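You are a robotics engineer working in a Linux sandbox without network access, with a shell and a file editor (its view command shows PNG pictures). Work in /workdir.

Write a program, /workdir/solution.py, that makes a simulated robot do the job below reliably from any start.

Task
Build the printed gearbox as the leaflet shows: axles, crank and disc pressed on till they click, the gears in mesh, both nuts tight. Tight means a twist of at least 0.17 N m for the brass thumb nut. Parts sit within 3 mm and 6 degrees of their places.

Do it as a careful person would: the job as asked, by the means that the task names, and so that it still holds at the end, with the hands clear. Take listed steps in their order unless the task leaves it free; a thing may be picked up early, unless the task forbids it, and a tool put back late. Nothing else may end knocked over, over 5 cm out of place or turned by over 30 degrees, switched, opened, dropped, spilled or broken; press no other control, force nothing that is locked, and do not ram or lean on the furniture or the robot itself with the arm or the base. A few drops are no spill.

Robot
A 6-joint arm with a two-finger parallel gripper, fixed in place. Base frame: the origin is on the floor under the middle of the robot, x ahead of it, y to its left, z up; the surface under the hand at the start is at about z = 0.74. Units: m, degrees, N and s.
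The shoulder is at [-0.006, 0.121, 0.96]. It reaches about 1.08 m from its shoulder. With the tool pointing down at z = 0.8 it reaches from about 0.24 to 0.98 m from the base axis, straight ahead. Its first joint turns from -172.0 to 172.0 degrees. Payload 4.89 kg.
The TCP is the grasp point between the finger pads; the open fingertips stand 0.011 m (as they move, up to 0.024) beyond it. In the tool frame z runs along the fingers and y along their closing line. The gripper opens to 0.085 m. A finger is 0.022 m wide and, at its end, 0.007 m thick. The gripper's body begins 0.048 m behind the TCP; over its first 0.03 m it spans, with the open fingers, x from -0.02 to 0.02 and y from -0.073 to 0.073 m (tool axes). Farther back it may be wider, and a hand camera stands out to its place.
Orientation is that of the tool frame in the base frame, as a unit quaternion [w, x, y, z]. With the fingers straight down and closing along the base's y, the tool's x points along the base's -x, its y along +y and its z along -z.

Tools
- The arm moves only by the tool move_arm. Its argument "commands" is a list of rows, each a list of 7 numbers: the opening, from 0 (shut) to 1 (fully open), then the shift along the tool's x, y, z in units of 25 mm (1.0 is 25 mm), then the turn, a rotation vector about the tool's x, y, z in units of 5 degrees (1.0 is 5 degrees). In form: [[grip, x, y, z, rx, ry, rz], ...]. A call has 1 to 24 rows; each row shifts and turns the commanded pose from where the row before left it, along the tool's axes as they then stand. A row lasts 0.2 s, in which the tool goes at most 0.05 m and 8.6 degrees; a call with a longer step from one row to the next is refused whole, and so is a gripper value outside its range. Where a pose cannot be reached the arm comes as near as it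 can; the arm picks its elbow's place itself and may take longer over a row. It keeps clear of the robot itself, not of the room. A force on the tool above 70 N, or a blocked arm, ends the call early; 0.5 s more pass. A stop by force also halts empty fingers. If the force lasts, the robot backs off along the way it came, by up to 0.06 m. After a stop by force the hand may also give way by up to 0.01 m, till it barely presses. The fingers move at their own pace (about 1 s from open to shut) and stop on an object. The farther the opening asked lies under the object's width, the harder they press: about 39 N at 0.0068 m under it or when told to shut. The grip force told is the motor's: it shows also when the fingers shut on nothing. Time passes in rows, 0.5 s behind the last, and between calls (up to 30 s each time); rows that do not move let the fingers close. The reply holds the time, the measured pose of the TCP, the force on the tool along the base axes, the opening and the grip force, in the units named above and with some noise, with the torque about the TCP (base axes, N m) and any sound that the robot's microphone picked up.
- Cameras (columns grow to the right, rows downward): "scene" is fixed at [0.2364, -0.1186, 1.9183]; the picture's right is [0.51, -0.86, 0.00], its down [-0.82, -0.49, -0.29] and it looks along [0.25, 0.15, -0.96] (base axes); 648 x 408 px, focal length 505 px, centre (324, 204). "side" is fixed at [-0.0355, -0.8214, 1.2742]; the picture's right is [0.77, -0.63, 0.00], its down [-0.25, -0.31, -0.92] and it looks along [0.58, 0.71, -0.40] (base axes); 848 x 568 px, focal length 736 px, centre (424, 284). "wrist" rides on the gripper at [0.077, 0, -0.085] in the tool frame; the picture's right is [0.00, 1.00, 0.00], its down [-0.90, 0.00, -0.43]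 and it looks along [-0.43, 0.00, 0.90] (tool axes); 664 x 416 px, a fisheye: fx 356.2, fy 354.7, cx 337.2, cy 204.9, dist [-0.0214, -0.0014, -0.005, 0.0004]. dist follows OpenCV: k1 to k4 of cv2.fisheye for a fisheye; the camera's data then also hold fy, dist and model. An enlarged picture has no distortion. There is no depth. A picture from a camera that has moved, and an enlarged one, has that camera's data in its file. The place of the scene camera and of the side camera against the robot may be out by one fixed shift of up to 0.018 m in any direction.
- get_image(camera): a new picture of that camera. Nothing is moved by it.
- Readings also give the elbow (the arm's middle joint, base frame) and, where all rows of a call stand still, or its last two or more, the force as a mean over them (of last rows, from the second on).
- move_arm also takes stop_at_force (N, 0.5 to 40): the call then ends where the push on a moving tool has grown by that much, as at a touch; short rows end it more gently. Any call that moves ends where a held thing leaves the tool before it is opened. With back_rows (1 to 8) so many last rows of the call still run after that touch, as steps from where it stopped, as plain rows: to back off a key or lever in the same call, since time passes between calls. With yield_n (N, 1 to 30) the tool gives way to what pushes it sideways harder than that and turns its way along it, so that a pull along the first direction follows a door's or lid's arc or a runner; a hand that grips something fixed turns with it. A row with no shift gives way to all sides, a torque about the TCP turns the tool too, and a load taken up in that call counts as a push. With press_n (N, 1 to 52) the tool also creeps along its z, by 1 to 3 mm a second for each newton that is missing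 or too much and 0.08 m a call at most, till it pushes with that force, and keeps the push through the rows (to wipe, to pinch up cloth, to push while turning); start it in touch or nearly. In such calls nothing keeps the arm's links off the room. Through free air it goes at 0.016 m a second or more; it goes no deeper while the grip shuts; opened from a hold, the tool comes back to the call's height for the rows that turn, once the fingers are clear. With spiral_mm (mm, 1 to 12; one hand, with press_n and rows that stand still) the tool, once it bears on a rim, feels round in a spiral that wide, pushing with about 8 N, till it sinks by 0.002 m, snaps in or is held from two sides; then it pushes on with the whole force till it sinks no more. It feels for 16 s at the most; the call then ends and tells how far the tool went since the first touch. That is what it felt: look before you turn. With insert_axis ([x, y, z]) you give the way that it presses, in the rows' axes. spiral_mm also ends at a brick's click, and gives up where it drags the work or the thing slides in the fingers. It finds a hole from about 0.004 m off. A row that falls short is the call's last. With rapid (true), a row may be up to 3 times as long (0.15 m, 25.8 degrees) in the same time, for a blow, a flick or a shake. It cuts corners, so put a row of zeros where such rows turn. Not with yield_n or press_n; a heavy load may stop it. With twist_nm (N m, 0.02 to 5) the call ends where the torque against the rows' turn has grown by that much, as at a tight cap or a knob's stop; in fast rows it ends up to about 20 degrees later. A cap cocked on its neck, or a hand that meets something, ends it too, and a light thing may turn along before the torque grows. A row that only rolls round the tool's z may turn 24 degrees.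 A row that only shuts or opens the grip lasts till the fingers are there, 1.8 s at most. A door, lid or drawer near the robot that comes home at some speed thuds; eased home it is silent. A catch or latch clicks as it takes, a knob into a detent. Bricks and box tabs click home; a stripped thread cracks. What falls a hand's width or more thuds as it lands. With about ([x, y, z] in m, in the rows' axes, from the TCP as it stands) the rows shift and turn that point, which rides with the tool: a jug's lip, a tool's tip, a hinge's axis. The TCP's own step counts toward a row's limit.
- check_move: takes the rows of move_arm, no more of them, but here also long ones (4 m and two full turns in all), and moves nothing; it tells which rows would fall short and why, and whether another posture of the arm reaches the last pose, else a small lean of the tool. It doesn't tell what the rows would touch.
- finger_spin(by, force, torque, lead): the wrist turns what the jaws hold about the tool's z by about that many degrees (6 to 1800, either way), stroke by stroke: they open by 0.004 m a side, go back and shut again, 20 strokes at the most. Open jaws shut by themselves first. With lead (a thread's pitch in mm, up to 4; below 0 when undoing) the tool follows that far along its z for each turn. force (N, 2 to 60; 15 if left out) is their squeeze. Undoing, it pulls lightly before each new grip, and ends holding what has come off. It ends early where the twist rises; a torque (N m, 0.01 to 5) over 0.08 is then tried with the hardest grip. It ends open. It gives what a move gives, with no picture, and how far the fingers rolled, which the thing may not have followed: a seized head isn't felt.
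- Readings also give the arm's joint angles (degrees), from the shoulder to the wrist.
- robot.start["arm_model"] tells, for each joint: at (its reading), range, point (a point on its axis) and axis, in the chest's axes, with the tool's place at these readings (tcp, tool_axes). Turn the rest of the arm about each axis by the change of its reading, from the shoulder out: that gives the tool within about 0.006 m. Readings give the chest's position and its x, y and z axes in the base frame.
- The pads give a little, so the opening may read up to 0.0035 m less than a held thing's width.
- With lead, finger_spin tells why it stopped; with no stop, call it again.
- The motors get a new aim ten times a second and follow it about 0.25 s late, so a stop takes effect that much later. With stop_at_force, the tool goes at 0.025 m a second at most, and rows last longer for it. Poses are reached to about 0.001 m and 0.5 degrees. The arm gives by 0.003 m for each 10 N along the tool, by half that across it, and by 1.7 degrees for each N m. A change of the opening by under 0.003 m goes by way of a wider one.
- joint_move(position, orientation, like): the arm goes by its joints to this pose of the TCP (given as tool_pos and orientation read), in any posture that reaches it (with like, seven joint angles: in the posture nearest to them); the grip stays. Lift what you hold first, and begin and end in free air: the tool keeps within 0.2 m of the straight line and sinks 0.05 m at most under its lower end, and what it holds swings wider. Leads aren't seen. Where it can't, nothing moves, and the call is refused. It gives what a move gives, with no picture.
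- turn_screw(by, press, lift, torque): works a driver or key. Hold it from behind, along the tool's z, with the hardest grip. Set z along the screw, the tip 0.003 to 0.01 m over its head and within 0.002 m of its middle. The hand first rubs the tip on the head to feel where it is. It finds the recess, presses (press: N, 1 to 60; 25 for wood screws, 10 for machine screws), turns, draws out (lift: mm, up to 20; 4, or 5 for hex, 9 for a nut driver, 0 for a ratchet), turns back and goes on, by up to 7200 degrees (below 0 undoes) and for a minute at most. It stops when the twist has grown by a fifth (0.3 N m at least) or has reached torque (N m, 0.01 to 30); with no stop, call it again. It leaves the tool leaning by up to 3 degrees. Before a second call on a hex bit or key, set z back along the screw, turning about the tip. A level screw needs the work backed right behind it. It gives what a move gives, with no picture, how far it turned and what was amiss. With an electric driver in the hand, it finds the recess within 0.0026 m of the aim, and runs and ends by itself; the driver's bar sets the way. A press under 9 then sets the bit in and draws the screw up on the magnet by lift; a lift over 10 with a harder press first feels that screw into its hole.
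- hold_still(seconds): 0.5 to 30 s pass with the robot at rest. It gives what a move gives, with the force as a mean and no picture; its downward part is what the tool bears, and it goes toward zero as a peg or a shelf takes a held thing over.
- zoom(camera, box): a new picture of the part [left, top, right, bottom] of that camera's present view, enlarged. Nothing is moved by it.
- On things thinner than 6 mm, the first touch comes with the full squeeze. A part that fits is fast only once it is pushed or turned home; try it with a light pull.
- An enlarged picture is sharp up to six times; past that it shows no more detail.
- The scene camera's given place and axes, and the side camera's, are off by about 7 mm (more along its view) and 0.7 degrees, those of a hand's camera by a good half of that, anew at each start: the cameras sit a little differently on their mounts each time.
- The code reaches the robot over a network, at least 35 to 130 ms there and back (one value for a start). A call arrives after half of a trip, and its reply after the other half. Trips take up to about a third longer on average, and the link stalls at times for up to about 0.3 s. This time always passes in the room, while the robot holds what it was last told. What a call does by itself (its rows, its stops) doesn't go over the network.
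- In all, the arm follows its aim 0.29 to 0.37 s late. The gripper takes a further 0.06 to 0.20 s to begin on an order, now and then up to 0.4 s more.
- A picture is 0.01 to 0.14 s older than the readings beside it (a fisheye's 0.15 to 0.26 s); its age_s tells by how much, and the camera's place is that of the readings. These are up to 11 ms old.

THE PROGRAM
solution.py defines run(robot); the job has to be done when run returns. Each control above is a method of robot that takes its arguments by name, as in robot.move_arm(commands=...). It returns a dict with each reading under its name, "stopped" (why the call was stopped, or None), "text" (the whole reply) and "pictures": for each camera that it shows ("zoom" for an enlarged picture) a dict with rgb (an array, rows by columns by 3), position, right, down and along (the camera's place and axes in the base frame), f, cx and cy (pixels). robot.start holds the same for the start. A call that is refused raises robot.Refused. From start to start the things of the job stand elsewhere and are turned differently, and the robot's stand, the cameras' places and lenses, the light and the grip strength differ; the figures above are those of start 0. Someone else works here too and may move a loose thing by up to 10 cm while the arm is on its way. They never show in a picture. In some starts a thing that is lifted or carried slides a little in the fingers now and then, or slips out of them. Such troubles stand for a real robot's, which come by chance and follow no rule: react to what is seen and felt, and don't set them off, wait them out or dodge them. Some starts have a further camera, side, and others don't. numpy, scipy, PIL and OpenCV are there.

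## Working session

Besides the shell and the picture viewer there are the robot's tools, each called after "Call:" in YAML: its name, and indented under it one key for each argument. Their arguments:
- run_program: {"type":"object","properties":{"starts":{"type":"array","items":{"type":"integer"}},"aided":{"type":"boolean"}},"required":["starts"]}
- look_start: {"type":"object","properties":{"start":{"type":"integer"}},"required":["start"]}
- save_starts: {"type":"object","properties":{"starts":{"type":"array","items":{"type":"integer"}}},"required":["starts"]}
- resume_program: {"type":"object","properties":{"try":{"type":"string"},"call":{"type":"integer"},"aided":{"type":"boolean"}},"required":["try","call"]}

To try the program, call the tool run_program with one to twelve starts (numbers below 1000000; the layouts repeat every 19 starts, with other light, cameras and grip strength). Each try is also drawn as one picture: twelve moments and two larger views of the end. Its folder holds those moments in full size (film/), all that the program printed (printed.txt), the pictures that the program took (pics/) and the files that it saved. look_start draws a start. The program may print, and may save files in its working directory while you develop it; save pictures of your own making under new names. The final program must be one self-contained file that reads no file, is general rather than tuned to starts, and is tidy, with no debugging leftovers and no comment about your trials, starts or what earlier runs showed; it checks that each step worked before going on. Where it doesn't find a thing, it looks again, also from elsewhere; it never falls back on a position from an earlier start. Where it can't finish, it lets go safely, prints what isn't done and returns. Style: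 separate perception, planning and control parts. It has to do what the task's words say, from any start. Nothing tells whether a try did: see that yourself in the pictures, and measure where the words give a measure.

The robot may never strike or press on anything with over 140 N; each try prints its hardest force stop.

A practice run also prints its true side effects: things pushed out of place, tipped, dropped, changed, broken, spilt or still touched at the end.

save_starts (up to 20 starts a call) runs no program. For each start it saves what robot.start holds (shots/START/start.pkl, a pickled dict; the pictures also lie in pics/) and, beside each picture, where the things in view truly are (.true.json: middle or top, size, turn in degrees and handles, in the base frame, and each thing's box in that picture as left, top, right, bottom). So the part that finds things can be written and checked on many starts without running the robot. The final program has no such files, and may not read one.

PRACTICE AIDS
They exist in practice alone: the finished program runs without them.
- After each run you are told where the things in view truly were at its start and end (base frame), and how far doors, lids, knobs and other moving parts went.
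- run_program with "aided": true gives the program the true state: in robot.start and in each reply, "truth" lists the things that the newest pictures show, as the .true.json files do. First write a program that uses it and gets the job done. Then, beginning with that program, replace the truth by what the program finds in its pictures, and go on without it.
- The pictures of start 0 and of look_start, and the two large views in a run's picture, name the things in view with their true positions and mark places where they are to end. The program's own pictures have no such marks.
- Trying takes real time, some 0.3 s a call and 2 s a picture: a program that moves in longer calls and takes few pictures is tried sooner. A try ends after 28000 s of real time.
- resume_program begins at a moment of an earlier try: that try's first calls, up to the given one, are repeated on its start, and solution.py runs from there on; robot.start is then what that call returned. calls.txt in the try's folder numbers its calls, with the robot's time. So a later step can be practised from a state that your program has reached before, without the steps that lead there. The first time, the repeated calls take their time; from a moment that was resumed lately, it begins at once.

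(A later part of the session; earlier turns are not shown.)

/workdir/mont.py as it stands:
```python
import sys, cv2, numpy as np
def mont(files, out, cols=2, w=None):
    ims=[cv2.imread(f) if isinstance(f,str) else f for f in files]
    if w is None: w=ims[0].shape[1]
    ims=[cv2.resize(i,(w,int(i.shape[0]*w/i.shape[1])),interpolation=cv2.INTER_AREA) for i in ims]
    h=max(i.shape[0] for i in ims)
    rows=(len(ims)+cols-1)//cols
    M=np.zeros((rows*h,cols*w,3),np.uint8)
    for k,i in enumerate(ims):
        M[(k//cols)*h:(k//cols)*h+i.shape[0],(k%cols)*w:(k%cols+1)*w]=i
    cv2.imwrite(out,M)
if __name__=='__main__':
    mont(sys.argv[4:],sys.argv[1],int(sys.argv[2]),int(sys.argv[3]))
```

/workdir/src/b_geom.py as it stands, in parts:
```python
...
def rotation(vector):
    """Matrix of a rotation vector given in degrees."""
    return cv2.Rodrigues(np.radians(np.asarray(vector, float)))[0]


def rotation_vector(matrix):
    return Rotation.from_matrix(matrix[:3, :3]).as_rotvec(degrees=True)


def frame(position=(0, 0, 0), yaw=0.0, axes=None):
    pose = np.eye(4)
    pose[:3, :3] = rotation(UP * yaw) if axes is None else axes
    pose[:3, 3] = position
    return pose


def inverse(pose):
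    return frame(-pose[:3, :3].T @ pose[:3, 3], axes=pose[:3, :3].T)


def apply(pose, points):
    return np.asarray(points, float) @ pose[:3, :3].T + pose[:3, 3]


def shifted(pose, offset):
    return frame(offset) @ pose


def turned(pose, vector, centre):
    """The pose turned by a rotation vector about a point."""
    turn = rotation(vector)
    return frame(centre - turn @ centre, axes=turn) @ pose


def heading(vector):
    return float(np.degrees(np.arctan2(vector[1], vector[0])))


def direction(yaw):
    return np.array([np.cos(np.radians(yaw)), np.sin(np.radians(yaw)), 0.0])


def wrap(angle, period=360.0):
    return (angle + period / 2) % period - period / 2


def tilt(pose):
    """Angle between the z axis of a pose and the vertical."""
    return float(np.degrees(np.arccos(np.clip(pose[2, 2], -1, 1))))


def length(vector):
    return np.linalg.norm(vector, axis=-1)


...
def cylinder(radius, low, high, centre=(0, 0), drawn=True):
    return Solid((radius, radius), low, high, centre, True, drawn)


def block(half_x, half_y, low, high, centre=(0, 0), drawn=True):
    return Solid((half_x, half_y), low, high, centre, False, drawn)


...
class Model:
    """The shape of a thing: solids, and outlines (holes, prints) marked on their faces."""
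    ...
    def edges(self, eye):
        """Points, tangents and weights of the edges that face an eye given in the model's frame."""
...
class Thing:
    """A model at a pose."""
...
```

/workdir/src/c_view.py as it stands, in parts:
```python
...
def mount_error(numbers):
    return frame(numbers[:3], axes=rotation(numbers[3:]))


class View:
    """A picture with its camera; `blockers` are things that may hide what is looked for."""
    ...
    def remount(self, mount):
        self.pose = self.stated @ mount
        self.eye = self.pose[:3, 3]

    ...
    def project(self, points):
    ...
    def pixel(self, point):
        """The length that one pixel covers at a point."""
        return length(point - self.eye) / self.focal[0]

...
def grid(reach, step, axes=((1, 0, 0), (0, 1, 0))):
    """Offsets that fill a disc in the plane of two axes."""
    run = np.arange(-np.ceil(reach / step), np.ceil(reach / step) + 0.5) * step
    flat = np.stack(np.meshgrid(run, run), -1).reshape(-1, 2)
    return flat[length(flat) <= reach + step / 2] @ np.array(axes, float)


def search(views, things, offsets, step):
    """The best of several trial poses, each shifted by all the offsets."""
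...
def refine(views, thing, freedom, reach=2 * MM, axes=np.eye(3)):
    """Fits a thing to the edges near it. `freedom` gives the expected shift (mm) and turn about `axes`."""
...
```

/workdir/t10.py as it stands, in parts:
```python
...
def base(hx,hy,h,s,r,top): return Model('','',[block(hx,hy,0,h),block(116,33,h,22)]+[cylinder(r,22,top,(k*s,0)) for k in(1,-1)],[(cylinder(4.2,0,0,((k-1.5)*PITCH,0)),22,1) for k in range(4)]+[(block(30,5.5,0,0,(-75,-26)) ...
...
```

View /workdir/v/a.png

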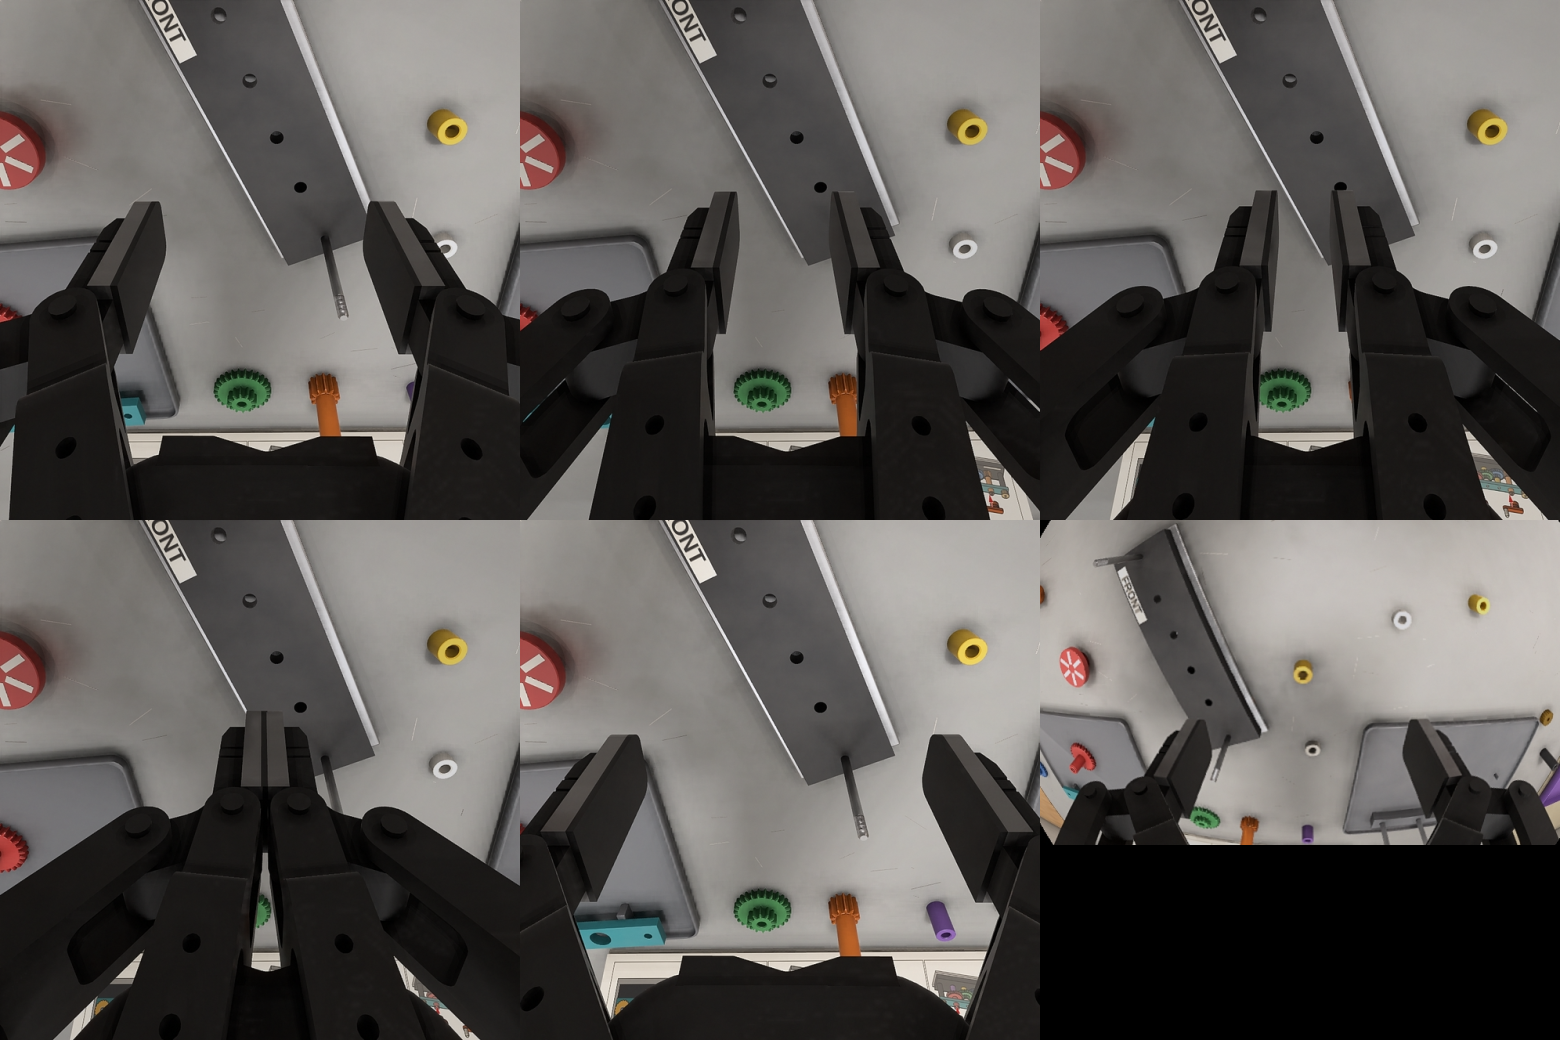

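```bash
cd /workdir && cat > src/b_models.py <<'E'


# ======================================================================== the parts and the fixtures (mm)

def bore(radius, height):
    return [(cylinder(radius, 0, 0), height, 1), (cylinder(radius, 0, 0), 0, -1)]


def sleeve(name, colour, radius, height, hole):
    return Model(name, colour, [cylinder(radius, 0, height)], bore(hole, height))


def double_gear(colour):
    return Model(f"{colour} gear", colour, [Cog(26, 0, 8), Cog(12, 8, 18)], bore(4.3, 18), 180)


PITCH, STUD, DECK = 38.8, 104.2, 22
AXLE_X = [(k - 1.5) * PITCH for k in range(4)]

BASE = Model("base", "black",
             [block(119, 39.5, 0, 8), block(116, 33, 8, DECK)] + [cylinder(3, DECK, 90, (x, 0)) for x in (-STUD, STUD)],
             [(cylinder(4.2, 0, 0, (x, 0)), DECK, 1) for x in AXLE_X] + [(block(30, 5.5, 0, 0, (-75, -26)), DECK, 1)], 360)
AXLE = Model("axle", "steel", [cylinder(4, 0, 68.6), cylinder(2.8, 68.6, 70)])
SHORT = sleeve("short spacer", "white", 9, 9, 4.3)
MEDIUM = sleeve("medium spacer", "yellow", 9, 18, 4.3)
LONG = sleeve("long spacer", "purple", 9, 27, 4.3)
PILLAR = sleeve("pillar", "black", 9, 46, 3.4)
NUT = sleeve("thumb nut", "brass", 12.3, 12, 3.3)
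PINION = Model("pinion", "orange", [Cog(12, 0, 17), cylinder(8.9, 17, 66)], bore(4.3, 66), 30)
BLUE, GREEN = double_gear("blue"), double_gear("green")
RED = Model("output gear", "red", [Cog(26, 0, 8), cylinder(8.9, 8, 39)], bore(4.3, 39), 360 / 26)
BAR = Model("bridge bar", "teal", [block(116, 15, 0, 8)],
            [(cylinder(radius, 0, 0, (side * x, 0)), z, facing) for x, radius in ((STUD, 3.75), (58.2, 9.75), (19.4, 4.65))
             for side in (-1, 1) for z, facing in ((8, 1), (0, -1))], 180)
CRANK = Model("crank", "orange", [cylinder(12.8, 0, 17), block(28, 7.8, 17, 23, (6, 0)), cylinder(7.8, 17, 23, (34, 0)),
                                  cylinder(6, 23, 42, (34, 0))], [], 360)
DISC = Model("disc", "red", [cylinder(12.5, 0, 16), cylinder(26, 16, 24)])


# ======================================================================== the hand (mm, tool frame)

WIDEST = 85 * MM


def fingertip(gap):
    """How far beyond the TCP the fingertips stand at an opening."""
    link = 57.15 * MM
    return 24 * MM - link + np.sqrt(link ** 2 - (gap / 2 - 6 * MM) ** 2)


@lru_cache(maxsize=None)
def hand_model(gap_mm):
    inner, tip = gap_mm / 2, fingertip(gap_mm * MM) / MM
    solids = [block(20, 45, -90, -62), cylinder(42, -190, -85)]
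    for side in (-1, 1):
        for half_x, near, far, low, high in ((11, inner, inner + 7, tip - 38, tip),
                                             (8, inner + 7, inner + 13, tip - 38, tip - 6),
                                             (20, inner + 1, inner + 16, tip - 60, tip - 38),
                                             (14, inner + 16, inner + 32, tip - 60, tip - 43),
                                             (20, min(inner, inner / 2 + 4), max(inner + 32, 62), -95, tip - 58)):
            solids.append(block(half_x, (far - near) / 2, low, high, (0, side * (near + far) / 2)))
    return Model("hand", "black", solids)
E
cat > src/e_arm.py <<'E'


# ======================================================================== planning

def hand_axes(yaw, pitch=0.0):
    """Tool axes that point down, leaning by `pitch` about the closing line; the camera looks towards `yaw`."""
    return rotation(UP * yaw) @ np.diag([-1.0, 1.0, -1.0]) @ rotation((0, pitch, 0))


@dataclass
class Posture:
    swivel: float       # the first joint
    roll: float         # the last joint
    stretch: float      # the share of its full length that the arm spans
    skew: float         # how far the tool leans out of the arm's plane
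    wrist: np.ndarray   # the middles of the three wrist joints and of the forearm

    @property
    def possible(self):
        return 0.3 < self.stretch < 0.982 and abs(self.roll) < 171 and abs(self.swivel) < 165 and abs(self.skew) < 60


class Kinematics:
    """Closed-form postures of the arm, with the elbow up as it starts."""

    def __init__(self, start):
        model = start["arm_model"]
        points, side = np.array(model["point"]), np.array(model["axis"][1])
        self.origin = points[0] + start["chest position"]
        offsets = (points - points[0]) @ side
        flat = points - offsets[:, None] * side
        self.upper_arm, self.forearm = length(flat[3] - flat[1]), length(flat[4] - flat[3])
        self.offset, self.wrist_width = offsets[6], offsets[6] - offsets[4]
        self.wrist_length, self.hand_length = length(flat[6] - flat[5]) / np.sqrt(2), length(model["tcp"] - points[6])
        self.hand_length += self.wrist_length

    def posture(self, pose):
        along = pose[:3, 2]
        outer = pose[:3, 3] - along * self.hand_length
        away = outer - self.origin
        swivel = heading(away) - np.degrees(np.arcsin(min(1.0, self.offset / (length(away[:2]) + 1e-9))))
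        side = direction(swivel + 90)
        link = np.cross(side, along)
        link /= length(link) + 1e-9
        middle = outer + link * self.wrist_length
        roll = np.degrees(np.arctan2(np.cross(link, pose[:3, 0]) @ along, link @ pose[:3, 0]))
        inner = middle - side * self.wrist_width
        stretch = length(middle - side * self.offset - self.origin) / (self.upper_arm + self.forearm)
        return Posture(swivel, roll, stretch, np.degrees(np.arcsin(side @ along)), np.array([outer, middle, inner]))


def blend(kinematics, start, goal, step=45 * MM):
    """Poses along the straight line to the goal, turning the way that keeps the last joint in its range."""
    first, last = kinematics.posture(start), kinematics.posture(goal)
    spin = (last.swivel - last.roll) - (first.swivel - first.roll)
    lean = rotation_vector((rotation(UP * spin) @ start[:3, :3]).T @ goal[:3, :3])
    travel = goal[:3, 3] - start[:3, 3]
    count = int(max(1, np.ceil(length(travel) / step), np.ceil((abs(spin) + length(lean)) / 8)))
    return [frame(start[:3, 3] + travel * share, axes=rotation(UP * spin * share) @ start[:3, :3] @ rotation(lean * share))
            for share in np.arange(1, count + 1) / count]
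E
cat > dev.py <<'E'
import pickle, glob, cv2, numpy as np, os, json
from mont import mont
np.set_printoptions(suppress=True,linewidth=200,precision=4)
def text(*names): return ''.join(open(f'/workdir/src/{n}.py').read() for n in names)
def load(*names):
    import sys, types
    m=types.ModuleType('sol'); sys.modules['sol']=m
    exec(compile(text(*names),'all','exec'),m.__dict__); return {k:v for k,v in m.__dict__.items() if not k.startswith('__')}
def overlay(view,things,crop=None,size=640):
    im=view.rgb[:,:,::-1].copy()
    E=[view.edges(t) for t in things]
    px=np.vstack([e[1] for e in E]+[np.zeros((0,2))]); w=np.concatenate([e[3] for e in E]+[[]])
    lo=np.zeros(2); k=1.0
    if crop and len(px):
        c=(px.min(0)+px.max(0))/2; h=np.ptp(px,axis=0).max()/2*crop; lo=c-h; k=size/(2*h)
        im=cv2.warpAffine(im,np.array([[k,0,-lo[0]*k],[0,k,-lo[1]*k]]),(size,size),flags=cv2.INTER_CUBIC)
    for p,ww in zip((px-lo)*k,w): cv2.circle(im,(int(p[0]*16),int(p[1]*16)),14,(0,255,0) if ww>.5 else (255,255,0),-1,cv2.LINE_AA,4)
    return im
E
cat > t12.py <<'E'
from dev import *
globals().update(load('a_head','b_geom','b_models','c_view','e_arm'))
for k in (0,5,8):
    s=pickle.load(open(f'shots/{k}/start.pkl','rb'));K=Kinematics(s);print(vars(K))
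    q=s['orientation'];print(K.posture(frame(s['tool_pos'],axes=Rotation.from_quat([*q[1:],q[0]]).as_matrix())),s['joint angles'])
L=pickle.load(open('runs/005_start0/log.pkl','rb')); cal=mount_error(pickle.load(open('cal005.pkl','rb'))[0][4:10])
ims=[]
for i in (6,8,9,11,12):
    v=View(L[i],cal); T=v.stated@inverse(CAMERA_ON_TOOL); print(T[:3,3]-L[i]['p'])
    ims.append(overlay(v,[Thing(hand_model(round(L[i]['gap']*1000)),T)]))
mont(ims,'v/a.png',3,520)
E
python t12.py
```

```text
{'origin': array([0.06  , 0.    , 0.9601]), 'upper_arm': np.float64(0.42500889258370955), 'forearm': np.float64(0.3920365871994054), 'offset': np.float64(0.13403152999999998), 'wrist_width': np.float64(0.12705530999999998), 'wrist_length': np.float64(0.10002438317324479), 'hand_length': np.float64(0.24202438317324482)}
Posture(swivel=np.float64(28.374736945198663), roll=np.float64(28.374736945198652), stretch=np.float64(0.5562680383825165), skew=np.float64(0.0), wrist=array([[0.3632, 0.3161, 1.2858],
       [0.2752, 0.2686, 1.2858],
       [0.3356, 0.1568, 1.2858]])) [28.4, -8.5, 0.0, 112.5, 104.0, 90.0, 28.4]
{'origin': array([0.06  , 0.0001, 0.9599]), 'upper_arm': np.float64(0.4249968283419164), 'forearm': np.float64(0.39197789217058676), 'offset': np.float64(0.13402710000000004), 'wrist_width': np.float64(0.12701619000000003), 'wrist_length': np.float64(0.10001284401057069), 'hand_length': np.float64(0.2421128440105707)}
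Posture(swivel=np.float64(-79.38534699537352), roll=np.float64(-79.38534699537352), stretch=np.float64(0.5577090142036142), skew=np.float64(0.0), wrist=array([[ 0.2699, -0.3923,  1.2799],
       [ 0.2515, -0.294 ,  1.2799],
       [ 0.1266, -0.3174,  1.2799]])) [-79.4, -7.4, 0.0, 112.4, 105.0, 90.0, -79.4]
{'origin': array([0.06  , 0.0003, 0.9598]), 'upper_arm': np.float64(0.42499899743007624), 'forearm': np.float64(0.3920761268389867), 'offset': np.float64(0.13401077000000003), 'wrist_width': np.float64(0.12699159000000002), 'wrist_length': np.float64(0.1000008988573602), 'hand_length': np.float64(0.2421008988573602)}
Posture(swivel=np.float64(-43.970810473148255), roll=np.float64(-43.970810473148255), stretch=np.float64(0.6432884776029217), skew=np.float64(0.0), wrist=array([[ 0.55  , -0.2862,  1.2288],
       [ 0.478 , -0.2168,  1.2288],
       [ 0.3899, -0.3082,  1.2288]])) [-43.9, 12.0, 0.0, 100.1, 112.0, 90.0, -43.9]
[-0.0007  0.0008 -0.0008]
[-0.0007  0.0008 -0.0008]
[-0.0007  0.0008 -0.0008]
[-0.0007  0.0008 -0.0008]
[-0.0007  0.0008 -0.0008]
```

View /workdir/v/a.png

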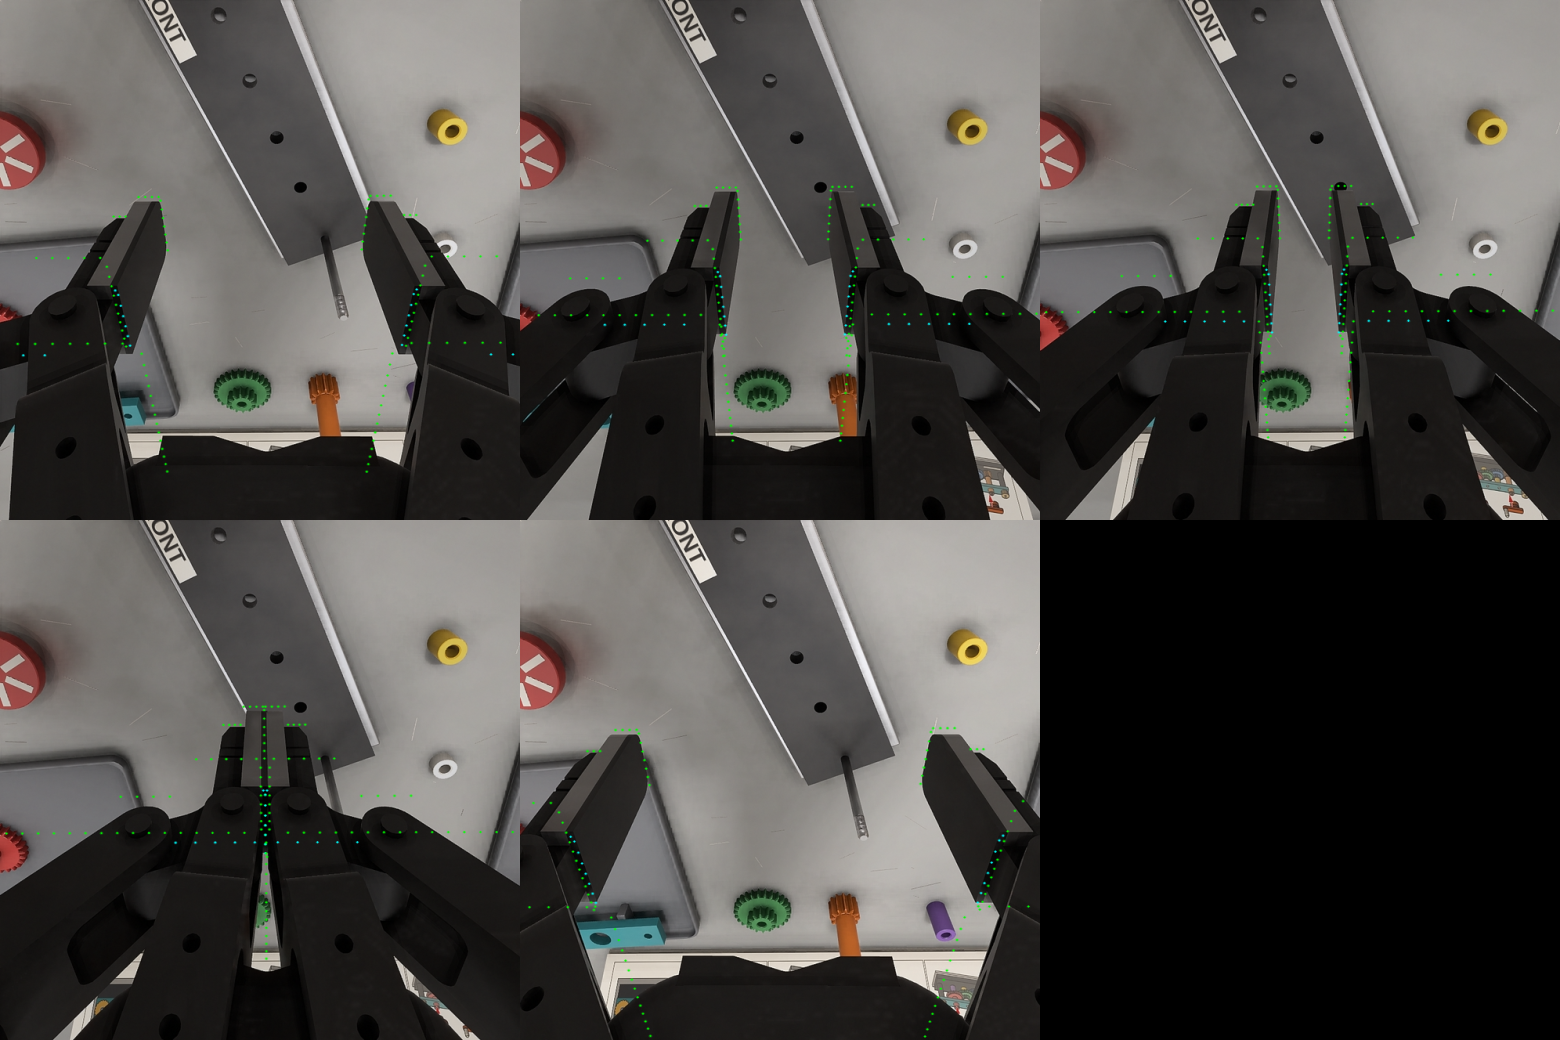

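```bash
cd /workdir && cat > src/f_ctl.py <<'E'


# ======================================================================== control

class Arm:
    """The robot's calls in terms of poses."""

    def __init__(self, robot):
        self.robot = robot
        self.kinematics = Kinematics(robot.start)
        self.lens = robot.start["pictures"].get("wrist") or robot.get_image(camera="wrist")["pictures"]["wrist"]
        self.bias = apply(View(self.lens).stated, inverse(CAMERA_ON_TOOL)[:3, 3]) - robot.start["tool_pos"]
        self.read(robot.start)
        self.opening = min(self.gap, WIDEST)
        self.mount = np.eye(4)

    def read(self, reply):
        w, x, y, z = reply["orientation"]
        self.pose = frame(reply["tool_pos"] + self.bias, axes=Rotation.from_quat([x, y, z, w]).as_matrix())
        self.gap, self.force, self.reply = reply["finger_gap"], np.array(reply["ft_force"]), reply
        return reply

    def follow(self, poses, still=1, **options):
        """Runs through the poses; tells whether the arm got through without a stop."""
        rows, grip = [], float(np.clip(self.opening / WIDEST, 0, 1))
        for before, after in zip([self.pose, *poses], poses):
            step = inverse(before) @ after
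            rows.append([grip, *(step[:3, 3] / 0.025).tolist(), *(rotation_vector(step) / 5).tolist()])
        rows += [[grip, 0, 0, 0, 0, 0, 0]] * still
        for first in range(0, len(rows), 24):
            if self.read(self.robot.move_arm(commands=rows[first:first + 24], **options))["stopped"]:
                return False
        return True

    def move(self, goal, step=45 * MM, **options):
        return self.follow(blend(self.kinematics, self.pose, goal, step), **options)

    def shift(self, offset, **options):
        return self.move(shifted(self.pose, offset), **options)

    def set_fingers(self, opening, **options):
        self.opening = opening
        self.follow([], **options)

    def view(self, centre=None, radius=0.0, blockers=()):
        """A picture from the hand camera: all that it sees, or an enlarged part around a point."""
        if centre is None:
            picture = self.robot.get_image(camera="wrist")["pictures"]["wrist"]
        else:
            whole = View(self.lens)
            whole.stated = self.pose @ CAMERA_ON_TOOL
            whole.remount(self.mount)
            half = np.clip(radius / whole.pixel(centre), 56, whole.size[1] / 2)
            middle = np.clip(whole.project(centre), half, whole.size - half)
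            box = np.r_[middle - half, middle + half].round().astype(int).tolist()
            picture = self.robot.zoom(camera="wrist", box=box)["pictures"]["zoom"]
        view = View(picture, self.mount, blockers)
        self.pose = view.stated @ inverse(CAMERA_ON_TOOL)
        view.blockers.append(Thing(hand_model(round(self.gap / MM)), self.pose))
        return view
E
cat > x1.py <<'E'

import pickle
np.set_printoptions(suppress=True,linewidth=200,precision=4)
CAL=%CAL%
Z=0.7392
class X:
    def __init__(s,robot):
        s.a=Arm(robot); s.r=robot; s.a.mount=mount_error(np.array(CAL)); s.base=Thing(BASE,frame((.4021,-.0258,Z),20.7)); s.placed=[]; s.log=[]
    def say(s,tag,ref=None):
        r=s.a.reply; e=''
        if ref is not None: e=(s.a.pose[:3,3]-ref[:3,3])*1000; e='err %s %s'%(e.round(1),rotation_vector(s.a.pose@inverse(ref)).round(2))
        extra=[l for l in r['text'].split('\n') if not l.startswith(('time','tool_pos','orientation','ft_force','moment','finger_','joint','elbow','chest'))]
        print(f"{r['time']:.1f} {tag} {e} F{r['ft_force']} M{r['moment']} gap {r['finger_gap']} {r['finger_force']} {r['stopped']} {extra}")
    def view(s,tag,c,rad,things,blockers=()):
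        v=s.a.view(c,rad,blockers); s.cur=dict(tag=tag,rgb=v.rgb,stated=v.stated,focal=v.focal,centre=v.centre,gap=s.a.gap); s.log.append(s.cur); return v
    def note(s,*things): s.cur['things']=[(t.model.name,t.pose) for t in things]
    def travel(s,goal):
        z=Z+0.15; a=s.a
        p0=shifted(a.pose,UP*max(0,z-a.pose[2,3])); p1=shifted(goal,UP*max(0,z-goal[2,3]))
        a.follow(blend(a.kinematics,a.pose,p0)+blend(a.kinematics,p0,p1)+blend(a.kinematics,p1,goal),still=2)
    def pick(s,model,pos,width,level,yaw=10,pyaw=0,spare=14,close=None):
        a=s.a; a.opening=WIDEST; t=Thing(model,frame(pos,pyaw))
        s.travel(frame(t.position+UP*(model.height+0.055),axes=hand_axes(yaw)))
        v=s.view('look '+model.name,t.middle,max(model.radius,0.02)+0.025,[])
        ys=np.arange(0,30 if model.period==30 else 180 if model in(BLUE,GREEN) else 14,1.5) if model in (PINION,BLUE,GREEN,RED) else [pyaw]
        t=search([v],[t.at(frame(pos,y)) for y in ys],grid(.008,.001),.001); t=refine([v],t,[3,3,0,0,0,3*bool(model.period)]); s.note(t)
        print('==',model.name,t.position,round(heading(t.pose[:,0]),1),round(t.match,2))
        if close is not None: yaw+=wrap(heading(t.pose[:,0])+close[0]-yaw,close[1])
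        g=frame(t.position+UP*(level*MM+fingertip(width*MM)),axes=hand_axes(yaw))
        a.opening=(width+spare)*MM
        a.move(shifted(g,UP*(model.height-level*MM+0.008)),step=.015); a.move(g,stop_at_force=8); s.say('at part',g)
        a.set_fingers(0,still=2); s.say('gripped',g)
        v=s.view('grip '+model.name,apply(t.pose,UP*min(model.height,(level+5)*MM)),max(model.radius,0.03)+0.01,[])
        c=inverse(a.pose)@t.pose; c[1,3]=0; u=refine([v],t.at(a.pose@c),[2,2,0,0,0,5*bool(model.period)]); s.note(u)
        s.held=u.at(inverse(a.pose)@u.pose); print('in hand',s.held.position*1000,round(u.match,2))
        a.shift(UP*0.03,step=.01); s.say('lifted')
    def place(s,x,seat,top,yaw=0,spin=None):
        """hover with the part's foot 8 mm over `top`; returns the seated tool pose"""
        a=s.a; m=s.held.model
        def seated():
            g=frame(axes=hand_axes(heading(s.base.pose[:,0])+yaw)); 
            if m is BAR: g=turned(g,UP*wrap(heading(s.base.pose[:,0])-heading((g@s.held.pose)[:,0]),180),np.zeros(3))
            return shifted(g,apply(s.base.pose,np.array([x,0,DECK+seat])*MM)-apply(g,s.held.position))
        s.travel(shifted(seated(),UP*(top-seat+10)*MM))
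        h=s.held.at(a.pose@s.held.pose)
        v=s.view('hover '+m.name,h.position,0.07,[],s.placed+[h])
        b=refine([v],s.base,[1,1,0,0,0,.5]); v.blockers=v.blockers[-1:]
        u=refine([v],h,[2,1,0,0,0,3*bool(m.period)],axes=a.pose[:3,:3]); f=refine([v],h,[2,1,2,1,3,3*bool(m.period)],axes=a.pose[:3,:3]); s.note(b,u)
        print('base moved',(b.position-s.base.position)*1000,round(heading(b.pose[:,0])-heading(s.base.pose[:,0]),2),round(b.match,2),'held moved',(inverse(a.pose)@u.pose)[:3,3]*1000-s.held.position*1000,round(u.match,2),
              'free',((inverse(a.pose)@f.pose)[:3,3]*1000-s.held.position*1000).round(2),round(tilt(f.pose),2),round(f.match,2))
        s.base=b; s.held=u.at(inverse(a.pose)@u.pose); g=seated()
        near=shifted(g,UP*(top-seat+3)*MM); a.move(near); s.say('near',near)
        return g
    def release(s,width,spare=10,up=0.07):
        a=s.a; s.placed.append(s.held.at(a.pose@s.held.pose))
        a.set_fingers((width+spare)*MM,still=2); s.say('opened'); a.shift(UP*up,step=.02)
    def check(s,dz=0):
        a=s.a; a.set_fingers(WIDEST,still=2); t=s.placed[-1]; v=s.view('done '+t.model.name,t.middle,0.06,[],s.placed[:-1])
        u=refine([v],t,[2,2,3,0,0,5*bool(t.model.period)],3*MM); s.note(u); print('placed at',apply(inverse(s.base.pose),u.position)*1000,round(u.match,2)); s.placed[-1]=u
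    def save(s): pickle.dump(s.log,open('log.pkl','wb')); print('.'*2500)
E
cat > x1run.py <<'E'
def run(robot):
    s=X(robot); a=s.a
    try:
        for k,y in enumerate((.2155,.275,.335,.395)):
            s.pick(AXLE,(.666,y,Z+.006),8,45)
            g=s.place(AXLE_X[k],-12,0)
            a.move(shifted(g,-UP*.004),step=.003,stop_at_force=4); s.say('touch',g)
            if a.pose[2,3]-g[2,3]>0.009:
                a.follow([],still=2,press_n=10,spiral_mm=3); s.say('spiral',g)
            if k==0:
                for f in (8,14,20,28,36):
                    a.follow([],still=5,press_n=f); s.say(f'press {f}',g)
            elif k==1:
                for i in range(8):
                    a.shift(-UP*.0015); s.say('step',g)
                    if a.force[2]>36: break
            else:
                a.follow([],still=10,press_n=30); s.say('press',g)
            a.shift(UP*a.force[2]*0.0003); s.say('eased',g)
            if k in(0,2):
                a.shift(UP*.0015); s.say('pull',g); a.shift(-UP*.0015)
            s.release(8); s.check()
        for m,p,k in ((SHORT,(.526,.104,Z),1),(MEDIUM,(.425,.09,Z),2),(LONG,(.703,.104,Z),3)):
            s.pick(m,p,18,max(1.5,m.height/MM-14))
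            g=s.place(AXLE_X[k],0,58)
            a.move(shifted(g,UP*.045),step=.004,stop_at_force=5); s.say('on',shifted(g,UP*.045))
            a.move(shifted(g,-UP*.002),step=.005,stop_at_force=5); s.say('down',g)
            s.release(18); s.check()
        for m,p,k,w,lev,seat in ((PINION,(.689,.014,Z),0,17.8,46,0),(BLUE,(.674,-.499,Z),1,28,9.5,9),(GREEN,(.692,-.065,Z),2,28,9.5,18),(RED,(.587,-.27,Z+.006),3,17.8,20,27)):
            s.pick(m,p,w,lev,close=(15,30) if w==28 else None)
            g=s.place(AXLE_X[k],seat,66 if m is BLUE else 58)
            a.move(shifted(g,UP*(.048-seat*MM)),step=.004,stop_at_force=5); s.say('on',shifted(g,UP*(.048-seat*MM)))
            a.move(shifted(g,-UP*.002),step=.005,stop_at_force=6); s.say('down',g)
            if a.pose[2,3]-g[2,3]>0.003:
                a.move(turned(a.pose,UP*7,a.pose[:3,3]),still=3,press_n=4); s.say('twist',g)
                a.move(shifted(g,-UP*.002),step=.005,stop_at_force=6); s.say('down',g)
            s.release(w); s.check()
    finally: s.save()
E
cat > mkx.py <<'E'
import sys,pickle
from dev import text
cal=pickle.load(open('cal005.pkl','rb'))[0][4:10]
open('solution.py','w').write(text('a_head','b_geom','b_models','c_view','e_arm','f_ctl')+''.join(open(f).read() for f in sys.argv[1:]).replace('%CAL%',repr(cal.tolist())))
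E
python mkx.py x1.py x1run.py && python -c "import solution"
```

```text
(no output)
```

Call:
run_program:
  starts: [0]
  aided: true

```text
start 0: the program ran to its end; ended at 321 s after 199 calls; force stops 0; side effects: none; picture: runs/006_start0/film.png
truly, at the start (base frame, m): gearbox base middle [0.403, -0.026, 0.785], turned 21.0 degrees; short spacer middle [0.369, 0.182, 0.744], turned 33.0 degrees; medium spacer middle [0.342, 0.268, 0.749], turned -43.0 degrees; long spacer middle [0.703, 0.104, 0.753], turned 81.0 degrees; medium spacer middle [0.425, 0.09, 0.749], turned 151.0 degrees; short spacer middle [0.526, 0.104, 0.744], turned -123.0 degrees; orange tall pinion middle [0.689, 0.014, 0.773], turned 88.0 degrees; blue double gear middle [0.674, -0.499, 0.749], turned 120.0 degrees; green double gear middle [0.692, -0.065, 0.749], turned -59.0 degrees; red output gear middle [0.587, -0.27, 0.765], turned -106.0 degrees; bridge bar middle [0.695, -0.274, 0.762], turned -88.0 degrees; bridge pillar middle [0.654, 0.487, 0.763], turned 56.0 degrees; bridge pillar middle [0.57, 0.525, 0.763], turned -86.0 degrees; steel axle middle [0.666, 0.395, 0.781], turned -90.0 degrees; steel axle middle [0.666, 0.335, 0.781], turned -90.0 degrees; steel axle middle [0.666, 0.275, 0.781], turned -90.0 degrees
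truly, at the end (base frame, m): gearbox base middle [0.402, -0.025, 0.785], turned 21.0 degrees; short spacer middle [0.369, 0.182, 0.744], turned 33.0 degrees; medium spacer middle [0.342, 0.268, 0.749], turned -43.0 degrees; long spacer middle [0.456, -0.005, 0.775], turned 92.0 degrees; medium spacer middle [0.42, -0.019, 0.771], turned 170.0 degrees; short spacer middle [0.383, -0.032, 0.766], turned -116.0 degrees; orange tall pinion middle [0.347, -0.046, 0.795], turned 100.0 degrees; blue double gear middle [0.383, -0.032, 0.78], turned 122.0 degrees; green double gear middle [0.716, -0.02, 0.749], turned -58.0 degrees; red output gear middle [0.456, -0.005, 0.808], turned -95.0 degrees; bridge bar middle [0.695, -0.274, 0.762], turned -88.0 degrees; bridge pillar middle [0.654, 0.487, 0.763], turned 56.0 degrees; bridge pillar middle [0.57, 0.525, 0.763], turned -86.0 degrees; steel axle middle [0.456, -0.005, 0.783], turned -79.0 degrees; steel axle middle [0.42, -0.018, 0.783], turned -79.0 degrees; steel axle middle [0.384, -0.032, 0.783], turned -79.0 degrees
.............................................................................................................................................................................................................................................................................................................................................................................................................................................................................................................................................................................................................................................................................................................................................................................................................................................................................................................................................................................................................................................................................................................................................................................................................................................................................................................................................................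......................................................................................................................................................................................................................................................................................................................................................................................................................................................................................................................................................................................................................................................................................................................................................................................................................................................................................................................................................................................................................................................................................................................................................................................................................................
```

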